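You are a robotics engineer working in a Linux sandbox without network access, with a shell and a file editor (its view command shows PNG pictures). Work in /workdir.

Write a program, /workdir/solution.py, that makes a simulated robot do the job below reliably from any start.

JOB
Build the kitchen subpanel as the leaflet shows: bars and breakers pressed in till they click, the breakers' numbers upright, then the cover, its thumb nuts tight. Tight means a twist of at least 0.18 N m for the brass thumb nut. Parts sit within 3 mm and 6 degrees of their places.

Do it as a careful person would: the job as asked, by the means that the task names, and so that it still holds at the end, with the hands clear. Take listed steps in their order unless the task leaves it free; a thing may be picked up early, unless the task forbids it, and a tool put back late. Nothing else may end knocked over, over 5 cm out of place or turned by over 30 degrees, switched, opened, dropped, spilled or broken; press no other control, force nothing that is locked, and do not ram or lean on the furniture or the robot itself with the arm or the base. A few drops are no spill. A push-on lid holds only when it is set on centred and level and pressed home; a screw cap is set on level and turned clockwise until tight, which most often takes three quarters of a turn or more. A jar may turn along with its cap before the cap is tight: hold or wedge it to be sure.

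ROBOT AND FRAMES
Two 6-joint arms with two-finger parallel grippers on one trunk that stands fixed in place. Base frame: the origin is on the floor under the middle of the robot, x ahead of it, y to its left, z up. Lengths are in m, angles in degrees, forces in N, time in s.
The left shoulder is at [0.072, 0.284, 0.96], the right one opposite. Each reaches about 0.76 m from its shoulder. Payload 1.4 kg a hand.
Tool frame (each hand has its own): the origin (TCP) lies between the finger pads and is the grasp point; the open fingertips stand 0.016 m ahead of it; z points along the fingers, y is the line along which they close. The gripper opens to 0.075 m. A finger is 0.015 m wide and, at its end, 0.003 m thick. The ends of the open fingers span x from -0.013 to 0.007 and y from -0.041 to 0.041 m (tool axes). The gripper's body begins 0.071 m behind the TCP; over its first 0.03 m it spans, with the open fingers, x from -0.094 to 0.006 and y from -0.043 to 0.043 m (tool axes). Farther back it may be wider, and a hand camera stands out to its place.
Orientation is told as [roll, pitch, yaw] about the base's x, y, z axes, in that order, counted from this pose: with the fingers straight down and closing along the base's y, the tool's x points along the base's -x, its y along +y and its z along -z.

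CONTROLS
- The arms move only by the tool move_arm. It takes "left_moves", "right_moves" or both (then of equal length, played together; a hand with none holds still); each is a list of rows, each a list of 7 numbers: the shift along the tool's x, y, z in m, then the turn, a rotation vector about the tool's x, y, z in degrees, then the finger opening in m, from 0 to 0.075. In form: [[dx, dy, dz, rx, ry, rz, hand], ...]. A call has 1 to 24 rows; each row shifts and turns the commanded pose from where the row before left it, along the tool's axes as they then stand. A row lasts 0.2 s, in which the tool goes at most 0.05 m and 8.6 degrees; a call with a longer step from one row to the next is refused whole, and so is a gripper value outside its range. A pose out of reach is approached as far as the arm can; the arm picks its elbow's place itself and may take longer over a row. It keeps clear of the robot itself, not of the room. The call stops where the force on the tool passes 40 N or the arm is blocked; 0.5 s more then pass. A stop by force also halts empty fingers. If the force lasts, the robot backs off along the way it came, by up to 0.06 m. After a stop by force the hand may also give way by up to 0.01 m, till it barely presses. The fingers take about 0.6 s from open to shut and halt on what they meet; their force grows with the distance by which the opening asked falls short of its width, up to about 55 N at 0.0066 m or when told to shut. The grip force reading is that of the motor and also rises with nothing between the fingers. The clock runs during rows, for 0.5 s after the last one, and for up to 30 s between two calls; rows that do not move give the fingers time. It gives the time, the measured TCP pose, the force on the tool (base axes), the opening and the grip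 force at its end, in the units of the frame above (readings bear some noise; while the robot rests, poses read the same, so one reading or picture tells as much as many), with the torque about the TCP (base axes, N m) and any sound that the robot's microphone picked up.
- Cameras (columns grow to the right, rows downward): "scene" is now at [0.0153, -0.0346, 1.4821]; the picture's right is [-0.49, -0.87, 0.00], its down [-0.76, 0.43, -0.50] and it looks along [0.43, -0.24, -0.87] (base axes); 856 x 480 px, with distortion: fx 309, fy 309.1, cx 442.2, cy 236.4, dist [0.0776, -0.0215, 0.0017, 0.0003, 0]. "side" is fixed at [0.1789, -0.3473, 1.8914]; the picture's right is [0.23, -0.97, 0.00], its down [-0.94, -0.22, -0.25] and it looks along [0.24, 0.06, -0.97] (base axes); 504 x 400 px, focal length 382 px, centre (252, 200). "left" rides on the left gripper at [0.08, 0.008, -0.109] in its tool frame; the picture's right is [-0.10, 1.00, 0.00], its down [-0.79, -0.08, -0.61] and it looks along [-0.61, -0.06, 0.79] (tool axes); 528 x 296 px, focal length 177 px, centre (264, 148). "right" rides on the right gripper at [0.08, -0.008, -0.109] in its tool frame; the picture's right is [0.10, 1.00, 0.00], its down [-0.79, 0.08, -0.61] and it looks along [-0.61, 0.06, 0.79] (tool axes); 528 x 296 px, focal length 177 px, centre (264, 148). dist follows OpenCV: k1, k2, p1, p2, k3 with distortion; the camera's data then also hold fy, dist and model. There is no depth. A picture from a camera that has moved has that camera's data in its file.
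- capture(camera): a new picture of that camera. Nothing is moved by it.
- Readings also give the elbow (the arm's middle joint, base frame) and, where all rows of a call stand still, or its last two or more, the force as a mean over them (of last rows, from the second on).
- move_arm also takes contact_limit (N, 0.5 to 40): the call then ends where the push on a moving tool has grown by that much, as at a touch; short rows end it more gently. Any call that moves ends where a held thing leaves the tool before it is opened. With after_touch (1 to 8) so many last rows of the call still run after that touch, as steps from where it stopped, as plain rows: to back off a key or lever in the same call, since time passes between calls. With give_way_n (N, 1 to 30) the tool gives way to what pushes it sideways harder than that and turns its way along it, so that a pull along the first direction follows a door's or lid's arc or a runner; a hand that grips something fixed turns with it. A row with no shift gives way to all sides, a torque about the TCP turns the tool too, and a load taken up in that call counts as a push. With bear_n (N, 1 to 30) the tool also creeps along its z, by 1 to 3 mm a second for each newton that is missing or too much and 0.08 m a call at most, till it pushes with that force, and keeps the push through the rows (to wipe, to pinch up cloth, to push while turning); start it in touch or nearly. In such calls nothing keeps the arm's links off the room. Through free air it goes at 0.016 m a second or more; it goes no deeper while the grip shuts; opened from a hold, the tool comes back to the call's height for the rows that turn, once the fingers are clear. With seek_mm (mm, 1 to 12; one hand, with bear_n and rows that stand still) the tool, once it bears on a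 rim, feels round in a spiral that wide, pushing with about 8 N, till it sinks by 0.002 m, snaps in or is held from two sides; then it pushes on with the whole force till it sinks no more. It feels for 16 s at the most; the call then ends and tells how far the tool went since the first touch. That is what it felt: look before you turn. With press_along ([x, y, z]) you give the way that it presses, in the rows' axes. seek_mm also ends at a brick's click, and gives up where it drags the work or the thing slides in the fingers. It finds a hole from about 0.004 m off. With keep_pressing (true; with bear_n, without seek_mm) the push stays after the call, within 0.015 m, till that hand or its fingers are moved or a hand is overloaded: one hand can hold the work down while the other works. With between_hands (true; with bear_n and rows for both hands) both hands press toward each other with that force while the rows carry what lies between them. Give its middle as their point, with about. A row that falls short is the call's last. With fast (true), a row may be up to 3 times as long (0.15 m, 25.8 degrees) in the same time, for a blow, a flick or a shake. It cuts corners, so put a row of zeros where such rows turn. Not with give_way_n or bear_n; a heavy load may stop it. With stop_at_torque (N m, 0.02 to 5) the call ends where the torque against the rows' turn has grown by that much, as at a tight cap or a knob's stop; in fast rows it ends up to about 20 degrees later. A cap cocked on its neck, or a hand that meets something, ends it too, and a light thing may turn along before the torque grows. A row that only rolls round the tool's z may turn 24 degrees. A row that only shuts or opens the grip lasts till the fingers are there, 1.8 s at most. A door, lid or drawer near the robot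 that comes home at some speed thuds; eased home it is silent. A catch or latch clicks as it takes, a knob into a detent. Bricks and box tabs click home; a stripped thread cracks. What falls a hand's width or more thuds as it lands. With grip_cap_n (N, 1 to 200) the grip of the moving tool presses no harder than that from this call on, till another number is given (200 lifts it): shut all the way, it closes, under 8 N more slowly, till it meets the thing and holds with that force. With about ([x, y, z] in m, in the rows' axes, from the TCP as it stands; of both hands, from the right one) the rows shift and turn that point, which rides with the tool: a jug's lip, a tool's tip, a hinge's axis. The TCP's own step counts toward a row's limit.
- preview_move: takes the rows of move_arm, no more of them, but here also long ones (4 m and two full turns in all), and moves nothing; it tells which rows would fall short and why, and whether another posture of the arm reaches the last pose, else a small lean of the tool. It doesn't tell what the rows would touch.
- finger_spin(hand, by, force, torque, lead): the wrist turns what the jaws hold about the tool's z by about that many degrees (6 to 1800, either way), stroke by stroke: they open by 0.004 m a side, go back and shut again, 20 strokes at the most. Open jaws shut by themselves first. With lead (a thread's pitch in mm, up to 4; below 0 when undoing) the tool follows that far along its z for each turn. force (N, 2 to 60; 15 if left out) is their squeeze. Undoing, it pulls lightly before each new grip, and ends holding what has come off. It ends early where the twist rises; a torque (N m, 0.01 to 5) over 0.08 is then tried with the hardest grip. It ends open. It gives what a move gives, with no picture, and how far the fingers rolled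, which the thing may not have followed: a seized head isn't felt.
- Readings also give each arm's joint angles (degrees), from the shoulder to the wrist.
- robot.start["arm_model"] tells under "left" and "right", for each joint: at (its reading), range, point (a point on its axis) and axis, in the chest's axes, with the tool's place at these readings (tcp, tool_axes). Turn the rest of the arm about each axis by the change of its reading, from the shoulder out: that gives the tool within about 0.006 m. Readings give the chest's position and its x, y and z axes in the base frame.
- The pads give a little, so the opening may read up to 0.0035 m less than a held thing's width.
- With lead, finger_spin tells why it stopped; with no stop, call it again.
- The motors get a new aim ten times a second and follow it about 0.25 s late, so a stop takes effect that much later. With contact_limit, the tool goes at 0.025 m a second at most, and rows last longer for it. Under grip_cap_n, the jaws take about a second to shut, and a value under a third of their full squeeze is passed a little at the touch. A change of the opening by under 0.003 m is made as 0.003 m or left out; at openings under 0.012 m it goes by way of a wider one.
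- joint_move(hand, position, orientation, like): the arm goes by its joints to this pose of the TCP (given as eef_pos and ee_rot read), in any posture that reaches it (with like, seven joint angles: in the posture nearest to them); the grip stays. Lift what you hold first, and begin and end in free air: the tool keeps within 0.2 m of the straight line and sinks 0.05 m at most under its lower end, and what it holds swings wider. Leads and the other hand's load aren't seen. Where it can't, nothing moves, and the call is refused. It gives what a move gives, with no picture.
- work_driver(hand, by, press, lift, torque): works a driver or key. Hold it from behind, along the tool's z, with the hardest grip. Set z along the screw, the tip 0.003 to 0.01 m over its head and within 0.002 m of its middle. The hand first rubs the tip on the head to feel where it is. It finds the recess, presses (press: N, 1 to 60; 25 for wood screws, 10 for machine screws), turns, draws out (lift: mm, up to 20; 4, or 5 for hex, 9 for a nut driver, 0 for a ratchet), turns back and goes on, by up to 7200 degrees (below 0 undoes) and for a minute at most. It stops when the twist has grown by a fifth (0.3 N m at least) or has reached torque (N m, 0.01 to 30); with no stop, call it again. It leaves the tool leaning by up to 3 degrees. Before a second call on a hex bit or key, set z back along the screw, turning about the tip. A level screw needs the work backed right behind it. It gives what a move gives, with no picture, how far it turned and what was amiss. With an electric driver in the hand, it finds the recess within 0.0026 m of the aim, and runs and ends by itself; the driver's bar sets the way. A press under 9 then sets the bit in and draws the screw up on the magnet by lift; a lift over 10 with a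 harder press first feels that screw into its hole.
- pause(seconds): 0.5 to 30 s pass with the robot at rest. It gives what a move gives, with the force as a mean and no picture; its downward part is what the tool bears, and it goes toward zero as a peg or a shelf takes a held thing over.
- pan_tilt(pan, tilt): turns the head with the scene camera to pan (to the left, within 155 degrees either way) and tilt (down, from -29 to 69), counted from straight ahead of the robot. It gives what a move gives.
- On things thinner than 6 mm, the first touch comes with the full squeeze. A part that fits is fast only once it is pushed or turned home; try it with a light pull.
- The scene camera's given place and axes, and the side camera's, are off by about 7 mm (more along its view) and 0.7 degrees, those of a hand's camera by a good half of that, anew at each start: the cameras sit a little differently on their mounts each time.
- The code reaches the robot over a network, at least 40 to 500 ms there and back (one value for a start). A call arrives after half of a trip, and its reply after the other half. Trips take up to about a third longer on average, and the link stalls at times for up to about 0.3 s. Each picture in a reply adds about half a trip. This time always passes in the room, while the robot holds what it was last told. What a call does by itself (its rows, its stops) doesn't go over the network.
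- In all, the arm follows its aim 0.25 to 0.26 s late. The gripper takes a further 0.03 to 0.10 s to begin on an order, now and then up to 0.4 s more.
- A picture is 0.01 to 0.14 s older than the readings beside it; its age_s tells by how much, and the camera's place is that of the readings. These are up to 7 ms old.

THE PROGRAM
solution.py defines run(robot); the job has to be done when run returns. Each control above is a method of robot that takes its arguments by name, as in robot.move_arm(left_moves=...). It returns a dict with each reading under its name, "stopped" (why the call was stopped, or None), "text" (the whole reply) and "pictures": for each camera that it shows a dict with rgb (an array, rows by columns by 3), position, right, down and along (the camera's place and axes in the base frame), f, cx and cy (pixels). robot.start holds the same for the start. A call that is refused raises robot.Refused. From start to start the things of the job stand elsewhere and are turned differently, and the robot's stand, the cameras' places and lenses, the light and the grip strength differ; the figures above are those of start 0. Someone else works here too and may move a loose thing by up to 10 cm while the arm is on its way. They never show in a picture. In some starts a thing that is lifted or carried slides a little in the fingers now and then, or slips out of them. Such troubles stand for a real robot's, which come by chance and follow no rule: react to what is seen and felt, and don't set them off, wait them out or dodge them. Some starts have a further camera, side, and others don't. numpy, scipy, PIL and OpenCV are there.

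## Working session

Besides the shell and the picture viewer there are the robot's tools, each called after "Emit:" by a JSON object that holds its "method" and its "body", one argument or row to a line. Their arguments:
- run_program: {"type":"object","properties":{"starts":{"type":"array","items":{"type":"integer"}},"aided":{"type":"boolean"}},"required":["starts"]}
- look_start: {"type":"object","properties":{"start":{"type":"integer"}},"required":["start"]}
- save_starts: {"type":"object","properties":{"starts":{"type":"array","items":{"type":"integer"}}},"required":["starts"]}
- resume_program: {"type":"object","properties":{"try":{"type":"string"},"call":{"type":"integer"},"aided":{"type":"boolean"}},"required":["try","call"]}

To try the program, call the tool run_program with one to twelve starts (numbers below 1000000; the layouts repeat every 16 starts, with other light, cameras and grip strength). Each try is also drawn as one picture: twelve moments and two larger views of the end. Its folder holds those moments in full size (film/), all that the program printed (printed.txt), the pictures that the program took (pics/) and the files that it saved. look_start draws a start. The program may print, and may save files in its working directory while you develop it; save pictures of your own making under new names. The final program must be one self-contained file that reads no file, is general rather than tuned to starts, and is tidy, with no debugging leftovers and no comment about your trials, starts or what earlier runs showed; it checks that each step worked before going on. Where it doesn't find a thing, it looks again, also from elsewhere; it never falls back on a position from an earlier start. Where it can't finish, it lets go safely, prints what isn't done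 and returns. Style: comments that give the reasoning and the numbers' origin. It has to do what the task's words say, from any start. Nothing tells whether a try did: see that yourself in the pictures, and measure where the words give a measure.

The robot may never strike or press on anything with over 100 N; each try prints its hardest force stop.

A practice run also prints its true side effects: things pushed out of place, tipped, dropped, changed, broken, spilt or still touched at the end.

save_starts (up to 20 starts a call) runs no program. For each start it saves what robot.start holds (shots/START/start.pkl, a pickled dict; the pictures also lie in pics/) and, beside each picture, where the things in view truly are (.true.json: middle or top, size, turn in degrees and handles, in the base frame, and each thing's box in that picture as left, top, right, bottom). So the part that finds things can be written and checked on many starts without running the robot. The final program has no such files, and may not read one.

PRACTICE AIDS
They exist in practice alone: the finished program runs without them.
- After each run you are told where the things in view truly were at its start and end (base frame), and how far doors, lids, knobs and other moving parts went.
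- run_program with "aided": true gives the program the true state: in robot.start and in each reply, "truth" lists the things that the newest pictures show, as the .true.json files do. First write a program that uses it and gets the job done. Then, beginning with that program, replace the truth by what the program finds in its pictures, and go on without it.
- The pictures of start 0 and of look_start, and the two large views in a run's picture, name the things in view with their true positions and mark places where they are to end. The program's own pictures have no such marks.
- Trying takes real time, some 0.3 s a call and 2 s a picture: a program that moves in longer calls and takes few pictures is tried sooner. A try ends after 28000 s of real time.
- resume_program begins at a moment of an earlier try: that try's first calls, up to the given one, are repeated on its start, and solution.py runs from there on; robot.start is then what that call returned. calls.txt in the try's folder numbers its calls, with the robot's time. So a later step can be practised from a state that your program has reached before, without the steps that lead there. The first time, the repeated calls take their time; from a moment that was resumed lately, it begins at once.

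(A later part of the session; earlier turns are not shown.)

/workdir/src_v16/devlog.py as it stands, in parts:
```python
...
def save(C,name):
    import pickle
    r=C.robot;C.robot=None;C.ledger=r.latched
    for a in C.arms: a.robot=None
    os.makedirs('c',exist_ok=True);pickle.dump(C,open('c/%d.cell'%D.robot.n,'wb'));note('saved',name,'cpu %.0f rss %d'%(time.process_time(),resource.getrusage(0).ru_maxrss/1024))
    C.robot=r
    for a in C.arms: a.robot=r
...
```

```bash
cd /workdir; (timeout 60 python mock.py 13:17 12 2>&1 | tail -3); cp -r src src_v17; cp /tmp/tidy.py final.py; cp final.py solution.py; cat >> solution.py <<'EOF'


import time


class OutOfTime(BaseException):
    pass


class Timed:
    """Ends the work after 118 minutes of real time."""

    def __init__(self, robot):
        self.robot, self.start, self.Refused, self.end = robot, robot.start, robot.Refused, time.time() + 118 * 60

    def __getattr__(self, name):
        if time.time() > self.end:
            raise OutOfTime
        return getattr(self.robot, name)


build = run


def run(robot):
    try:
        build(Timed(robot))
    except OutOfTime:
        print("Not done: out of real time.")
EOF
python -c "
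import solution
print(solution.run)"; grep -n "\bbuild\b\|\btime\b *[=(.]" final.py | head; grep -n -A22 "^class Listener" final.py
```

```text
12 calls 679 t 1386 cpu 10
<function run at 0x7f394e5605e0>
586:class Listener:
587-    """The robot, with a count of the latches that hold: each snaps as it takes and pops as it lets go."""
588-
589-    def __init__(self, robot):
590-        self.robot, self.start, self.Refused, self.latched = robot, robot.start, robot.Refused, 0
591-
592-    def __getattr__(self, control):
593-        def call(**arguments):
594-            reply = getattr(self.robot, control)(**arguments)
595-            self.latched += str(reply.get("heard")).count("snap") - str(reply.get("heard")).count("pop")
596-            return reply
597-        return call
598-
599-
600-class Arm:
601-    """One arm: turns its readings into true poses, and true poses into rows of move_arm."""
602-
603-    def __init__(self, robot, hand):
604-        self.robot, self.hand, self.mount = robot, hand, mount(hand)
605-        # Unknown and learnt from pictures: six joint offsets and the shift of the arm's base.
606-        self.bias, self.doubt = np.zeros(9), np.diag(np.r_[rad([2.0] * 6), [0.015] * 3] ** 2)
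607-        self.fix, self.play = np.eye(4), np.zeros(6)
608-        self.load = 0.0  # the opening at which the fingers hold something
```

Emit:
{"method": "run_program", "body": {
  "starts": [172,173,174],
  "aided": false
}}

```text
start 172: the program ran to its end; ended at 2987 s after 1558 calls; force stops 1, the hardest at 40 N; side effects: none; picture: runs/051_start172/film.png
truly, at the start (base frame, m): grey subpanel cover middle [0.493, 0.314, 0.74], turned 1.0 degrees; red breaker middle [0.501, -0.294, 0.742], turned -111.0 degrees; blue breaker middle [0.383, -0.263, 0.764], turned -91.0 degrees; white breaker middle [0.489, -0.21, 0.742], turned -164.0 degrees; wide green breaker middle [0.685, -0.214, 0.755], turned 123.0 degrees; red breaker middle [0.38, -0.22, 0.764], turned -92.0 degrees; red breaker middle [0.311, -0.377, 0.742], turned -176.0 degrees; blue breaker middle [0.486, -0.414, 0.742], turned 26.0 degrees; white breaker middle [0.632, -0.44, 0.742], turned -54.0 degrees; blue breaker middle [0.384, -0.339, 0.742], turned -24.0 degrees; short neutral bar middle [0.391, 0.161, 0.737], turned 167.0 degrees; short neutral bar middle [0.412, -0.004, 0.742], turned -108.0 degrees; long brass ground bar middle [0.345, -0.021, 0.737], turned 64.0 degrees; brass thumb nut middle [0.364, 0.065, 0.738], turned -123.0 degrees; brass thumb nut middle [0.335, -0.168, 0.738], turned 171.0 degrees; brass thumb nut middle [0.318, 0.141, 0.738], turned 97.0 degrees
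truly, at the end (base frame, m): grey subpanel cover middle [0.551, -0.001, 0.802], turned -90.0 degrees; red breaker middle [0.55, -0.038, 0.779], turned -90.0 degrees; blue breaker middle [0.55, 0.089, 0.779], turned -90.0 degrees; white breaker middle [0.55, -0.089, 0.779], turned -90.0 degrees; wide green breaker middle [0.55, 0.025, 0.779], turned -90.0 degrees; red breaker middle [0.55, 0.114, 0.779], turned -90.0 degrees; red breaker middle [0.55, -0.013, 0.779], turned -90.0 degrees; blue breaker middle [0.55, -0.064, 0.779], turned -90.0 degrees; white breaker middle [0.55, 0.063, 0.779], turned -90.0 degrees; blue breaker middle [0.55, -0.115, 0.779], turned -91.0 degrees; short neutral bar middle [0.482, -0.058, 0.766], turned 90.0 degrees; short neutral bar middle [0.482, 0.058, 0.766], turned -90.0 degrees; long brass ground bar middle [0.618, 0.0, 0.766], turned 90.0 degrees; brass thumb nut middle [0.632, 0.132, 0.801], turned 126.0 degrees; brass thumb nut middle [0.468, -0.132, 0.801], turned -126.0 degrees; brass thumb nut middle [0.468, 0.132, 0.801], turned 128.0 degrees
The subpanel is built.

start 173: the program ran to its end; ended at 3715 s after 1863 calls; force stops 0; side effects: none; picture: runs/051_start173/film.png
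truly, at the start (base frame, m): grey subpanel cover middle [0.488, 0.414, 0.74], turned 6.0 degrees; red breaker middle [0.477, -0.294, 0.742], turned 65.0 degrees; blue breaker middle [0.358, -0.35, 0.742], turned -119.0 degrees; white breaker middle [0.652, -0.321, 0.742], turned 159.0 degrees; wide green breaker middle [0.69, -0.078, 0.755], turned -129.0 degrees; red breaker middle [0.509, -0.105, 0.742], turned -142.0 degrees; red breaker middle [0.484, -0.213, 0.742], turned -120.0 degrees; blue breaker middle [0.375, -0.252, 0.742], turned -135.0 degrees; white breaker middle [0.377, -0.13, 0.742], turned -138.0 degrees; blue breaker middle [0.671, -0.201, 0.742], turned -5.0 degrees; short neutral bar middle [0.396, 0.014, 0.737], turned 53.0 degrees; short neutral bar middle [0.424, 0.104, 0.742], turned -91.0 degrees; long brass ground bar middle [0.331, 0.079, 0.742], turned -92.0 degrees; brass thumb nut middle [0.427, 0.201, 0.738], turned 56.0 degrees; brass thumb nut middle [0.334, 0.197, 0.738], turned 6.0 degrees; brass thumb nut middle [0.375, 0.097, 0.738], turned 81.0 degrees
truly, at the end (base frame, m): grey subpanel cover middle [0.551, 0.099, 0.802], turned -90.0 degrees; red breaker middle [0.55, 0.087, 0.779], turned -90.0 degrees; blue breaker middle [0.55, -0.015, 0.779], turned -90.0 degrees; white breaker middle [0.55, 0.011, 0.779], turned -90.0 degrees; wide green breaker middle [0.55, 0.125, 0.779], turned -90.0 degrees; red breaker middle [0.55, 0.062, 0.779], turned -90.0 degrees; red breaker middle [0.55, 0.214, 0.779], turned -90.0 degrees; blue breaker middle [0.55, 0.036, 0.779], turned -91.0 degrees; white breaker middle [0.55, 0.163, 0.779], turned -89.0 degrees; blue breaker middle [0.55, 0.189, 0.779], turned -89.0 degrees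; short neutral bar middle [0.482, 0.042, 0.766], turned -90.0 degrees; short neutral bar middle [0.482, 0.158, 0.766], turned 90.0 degrees; long brass ground bar middle [0.618, 0.1, 0.766], turned 90.0 degrees; brass thumb nut middle [0.468, -0.032, 0.801], turned -102.0 degrees; brass thumb nut middle [0.468, 0.232, 0.801], turned 18.0 degrees; brass thumb nut middle [0.632, 0.232, 0.801], turned 82.0 degrees
Setback with the neutral bar: the fingers missed
The subpanel is built.

start 174: the program ran to its end; ended at 3629 s after 1812 calls; force stops 0; side effects: none; picture: runs/051_start174/film.png
truly, at the start (base frame, m): grey subpanel cover middle [0.535, 0.357, 0.74], turned -1.0 degrees; red breaker middle [0.58, -0.203, 0.742], turned -164.0 degrees; blue breaker middle [0.367, -0.354, 0.742], turned 178.0 degrees; white breaker middle [0.433, -0.363, 0.764], turned -38.0 degrees; wide green breaker middle [0.697, -0.216, 0.755], turned 125.0 degrees; red breaker middle [0.466, -0.255, 0.742], turned 155.0 degrees; red breaker middle [0.646, -0.34, 0.742], turned -114.0 degrees; blue breaker middle [0.369, -0.207, 0.742], turned -7.0 degrees; white breaker middle [0.39, 0.026, 0.742], turned -60.0 degrees; blue breaker middle [0.517, -0.365, 0.742], turned 176.0 degrees; short neutral bar middle [0.426, 0.206, 0.737], turned 171.0 degrees; short neutral bar middle [0.47, 0.072, 0.742], turned -89.0 degrees; long brass ground bar middle [0.469, -0.047, 0.737], turned -72.0 degrees; brass thumb nut middle [0.434, 0.142, 0.738], turned -166.0 degrees; brass thumb nut middle [0.388, 0.084, 0.738], turned 29.0 degrees; brass thumb nut middle [0.46, -0.156, 0.738], turned 64.0 degrees
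truly, at the end (base frame, m): grey subpanel cover middle [0.601, 0.049, 0.802], turned -90.0 degrees; red breaker middle [0.6, 0.012, 0.778], turned -91.0 degrees; blue breaker middle [0.6, -0.065, 0.779], turned -90.0 degrees; white breaker middle [0.6, 0.113, 0.779], turned -90.0 degrees; wide green breaker middle [0.6, 0.075, 0.779], turned -90.0 degrees; red breaker middle [0.6, 0.164, 0.779], turned -90.0 degrees; red breaker middle [0.6, 0.037, 0.779], turned -90.0 degrees; blue breaker middle [0.6, 0.139, 0.779], turned -90.0 degrees; white breaker middle [0.6, -0.039, 0.779], turned -89.0 degrees; blue breaker middle [0.6, -0.014, 0.779], turned -90.0 degrees; short neutral bar middle [0.532, -0.008, 0.766], turned 90.0 degrees; short neutral bar middle [0.532, 0.108, 0.766], turned -90.0 degrees; long brass ground bar middle [0.668, 0.05, 0.766], turned -90.0 degrees; brass thumb nut middle [0.682, -0.082, 0.801], turned -172.0 degrees; brass thumb nut middle [0.682, 0.182, 0.801], turned 22.0 degrees; brass thumb nut middle [0.518, 0.182, 0.801], turned -22.0 degrees
Setback with the green breaker: stopped in row 5 (right hand): the held thing left the tool
The subpanel is built.
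```

```bash
cd /workdir; cp solution.py timed.py; cp final.py solution.py; ls runs/051_start172/film; for k in 172 173 174; do grep -n "force\|stopped" runs/051_start$k/calls.txt | head -5; done
```

```text
00_0s.png
01_83s.png
02_247s.png
03_411s.png
04_668s.png
05_858s.png
06_1215s.png
07_1575s.png
08_1902s.png
09_2203s.png
10_2596s.png
11_2987s.png
```

View /workdir/runs/051_start172/film.png

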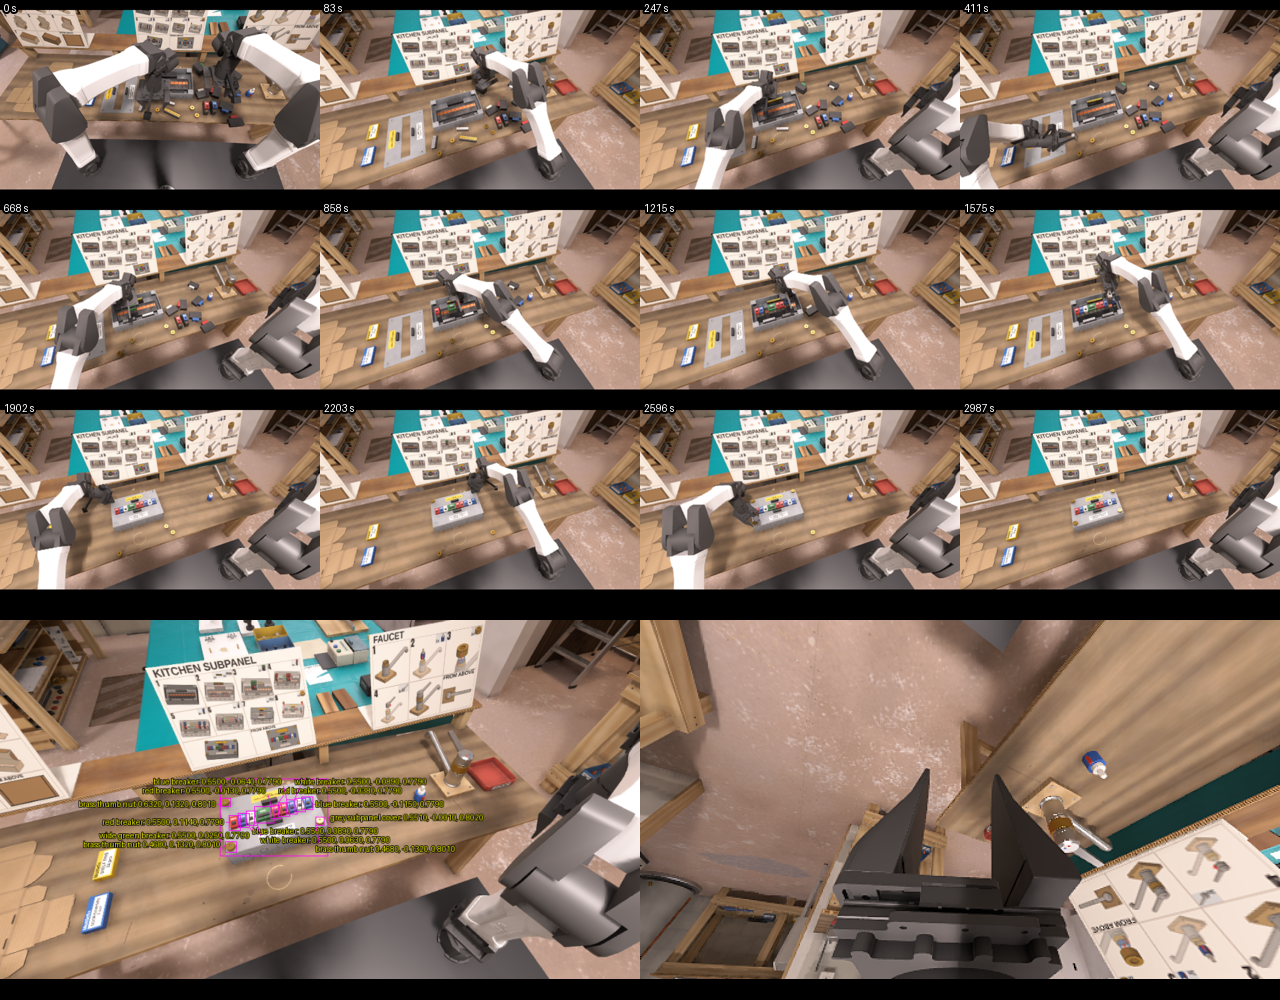

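```bash
cd /workdir; stat -c '%y %w %z %n' runs runs/051_start17? runs/051_start172/calls.txt runs/051_start172/film.png runs/051_start174/calls.txt timed.py final.py; ls runs/051_start172/pics | wc -l; python - <<'EOF'
from PIL import Image
import glob
ims=[]
for k,box in ((172,None),(173,None),(174,None)):
    f=sorted(glob.glob(f'runs/051_start{k}/film/*.png'))[-1]
    im=Image.open(f);print(f,im.size)
    w,h=im.size
    ims.append(im.crop((int(w*.25),int(h*.3),int(w*.6),int(h*.75))).resize((720,520),Image.LANCZOS))
o=Image.new('RGB',(1440,1040))
for i,m in enumerate(ims): o.paste(m,(720*(i%2),520*(i//2)))
o.save('v/ends051.png')
EOF
```

```text
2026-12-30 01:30:36.536495456 +0000 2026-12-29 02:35:46.304200000 +0000 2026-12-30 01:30:36.536495456 +0000 runs
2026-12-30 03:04:42.760241890 +0000 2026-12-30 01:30:35.580495499 +0000 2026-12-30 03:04:42.760241890 +0000 runs/051_start172
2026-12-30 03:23:21.512191649 +0000 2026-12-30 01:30:35.572495499 +0000 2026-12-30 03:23:21.512191649 +0000 runs/051_start173
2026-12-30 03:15:46.860212066 +0000 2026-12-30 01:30:36.536495456 +0000 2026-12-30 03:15:46.860212066 +0000 runs/051_start174
1970-01-01 00:00:00.000000000 +0000 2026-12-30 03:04:42.536241900 +0000 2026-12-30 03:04:42.536241900 +0000 runs/051_start172/calls.txt
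1970-01-01 00:00:00.000000000 +0000 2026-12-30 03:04:42.528241901 +0000 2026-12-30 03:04:42.532241901 +0000 runs/051_start172/film.png
1970-01-01 00:00:00.000000000 +0000 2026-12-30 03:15:46.496212083 +0000 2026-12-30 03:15:46.496212083 +0000 runs/051_start174/calls.txt
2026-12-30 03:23:48.166245218 +0000 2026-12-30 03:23:48.164190452 +0000 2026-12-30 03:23:48.166245218 +0000 timed.py
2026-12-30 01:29:12.711879139 +0000 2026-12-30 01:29:12.709906666 +0000 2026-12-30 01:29:12.711879139 +0000 final.py
392
runs/051_start172/film/11_2987s.png (640, 400)
runs/051_start173/film/11_3715s.png (640, 400)
runs/051_start174/film/11_3629s.png (640, 400)
```

View /workdir/v/ends051.png

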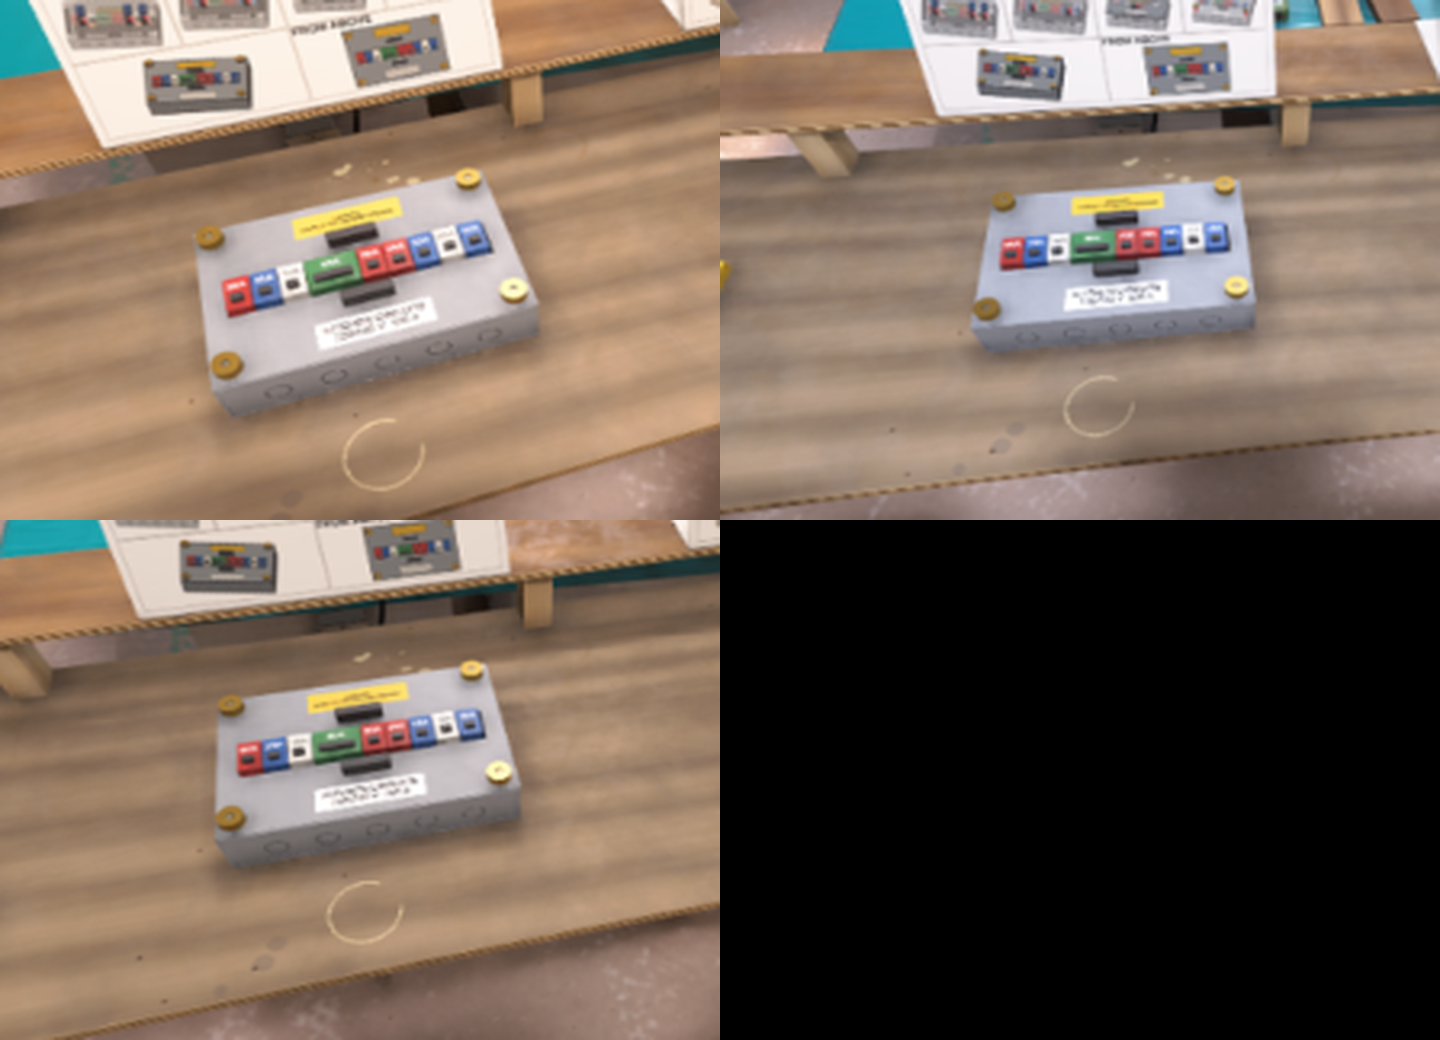

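```bash
cd /workdir; cmp -n $(stat -c %s solution.py) solution.py timed.py && echo "solution.py = tested file minus the timer"; python -c "import solution; print(solution.run)"; grep -n "open(\|pickle\|np.load\|imread\|imwrite\|import time\|import os\|TODO\|#dev" solution.py; grep -n -i "trial\|earlier run\|start [0-9]\|in practice\|runs show\|tries show" solution.py; grep -n "print(" solution.py; tail -16 solution.py; for d in runs/050_start16[5-9] runs/050_start17[01] runs/051_start17?; do echo "== $d"; grep -i "setback\|Not done\|is built" $d/printed.txt | cut -c1-140; done
```

```text
solution.py = tested file minus the timer
<function run at 0x7f4e36671300>
1021:    def footprint(self, rest):
1771:    points = kind.footprint(kind.rest(poses[0]))
2918:            print(f"Setback with the {name}: {str(setback).split(';')[0]}")
2952:    print("Not done: " + ", ".join(left) if left else "The subpanel is built.")
        if cell.held or step is not recover:
            with contextlib.suppress(*TROUBLES, cell.robot.Refused):
                step(cell)


def run(robot):
    cv2.setNumThreads(1)
    cell = Cell(robot)
    # A few rounds to spare, for parts that come loose again.
    for _ in range(len(LEAFLET) + 8 if begin(cell) else 0):
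        if not open_seats(cell) or not install(cell, *open_seats(cell)[0]):
            break
    stand_down(cell)
    left = [name for name, _ in (LEAFLET if cell.box is None else open_seats(cell))]
    left += ["a bar or breaker has come loose"] * (cell.robot.latched < len(cell.clicked))
    print("Not done: " + ", ".join(left) if left else "The subpanel is built.")
== runs/050_start165
Setback with the white breaker: stopped in row 2 (left hand): the held thing left the tool
The subpanel is built.
== runs/050_start166
Setback with the red breaker: stopped in row 10 (right hand): the arm was blocked (hand on something outside)
The subpanel is built.
== runs/050_start167
Setback with the cover: left hand out of reach, approached as far as the arm can
The subpanel is built.
== runs/050_start168
Setback with the neutral bar: stopped in row 11 (left hand): the held thing left the tool
Setback with the neutral bar: the bar doesn't find its pocket
Setback with the blue breaker: stopped in row 19 (right hand): the held thing left the tool
Setback with the white breaker: stopped in row 2 (right hand): the held thing left the tool
Setback with the thumb nut: stopped in row 1 (right hand): the held thing left the tool
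The subpanel is built.
== runs/050_start169
Setback with the ground bar: the fingers missed
Setback with the neutral bar: the bar doesn't find its pocket
Setback with the neutral bar: the bar doesn't find its pocket
Setback with the neutral bar: the fingers missed
Setback with the neutral bar: the fingers missed
Setback with the red breaker: stopped in row 2 (right hand): the held thing left the tool
Setback with the red breaker: stopped in row 1 (right hand): the held thing left the tool
Setback with the blue breaker: stopped in row 2 (left hand): the held thing left the tool
The subpanel is built.
== runs/050_start170
Setback with the neutral bar: stopped in row 6 (right hand): the held thing left the tool
Setback with the green breaker: the fingers lost their hold
Setback with the green breaker: stopped in row 1 (right hand): the held thing left the tool
Setback with the red breaker: the breaker doesn't find its place
Setback with the red breaker: stopped in row 4 (right hand): the held thing left the tool
Setback with the red breaker: the grasp doesn't suit the place
Setback with the blue breaker: stopped in row 1 (right hand): the held thing left the tool
Setback with the blue breaker: the grasp doesn't suit the place
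Setback with the thumb nut: no nut between the fingers
Setback with the thumb nut: no nut between the fingers
Setback with the thumb nut: stopped in row 4 (right hand): the held thing left the tool
Setback with the thumb nut: no nut between the fingers
Not done: thumb nut
== runs/050_start171
Setback with the ground bar: stopped in row 4 (right hand): the held thing left the tool
Setback with the red breaker: stopped in row 3 (right hand): the held thing left the tool
Setback with the blue breaker: the grasp doesn't suit the place
The subpanel is built.
== runs/051_start172
The subpanel is built.
== runs/051_start173
Setback with the neutral bar: the fingers missed
The subpanel is built.
== runs/051_start174
Setback with the green breaker: stopped in row 5 (right hand): the held thing left the tool
The subpanel is built.
```

```bash
cd /workdir; for k in 165 166 167 168 169 170 171; do echo "== $k"; timeout 60 python ev.py runs/050_start$k 2>&1 | grep -i "setback\|thud" | cut -c1-130 | head -12; done
```

```text
== 165
== 166
== 167
== 168
== 169
== 170
== 171
```

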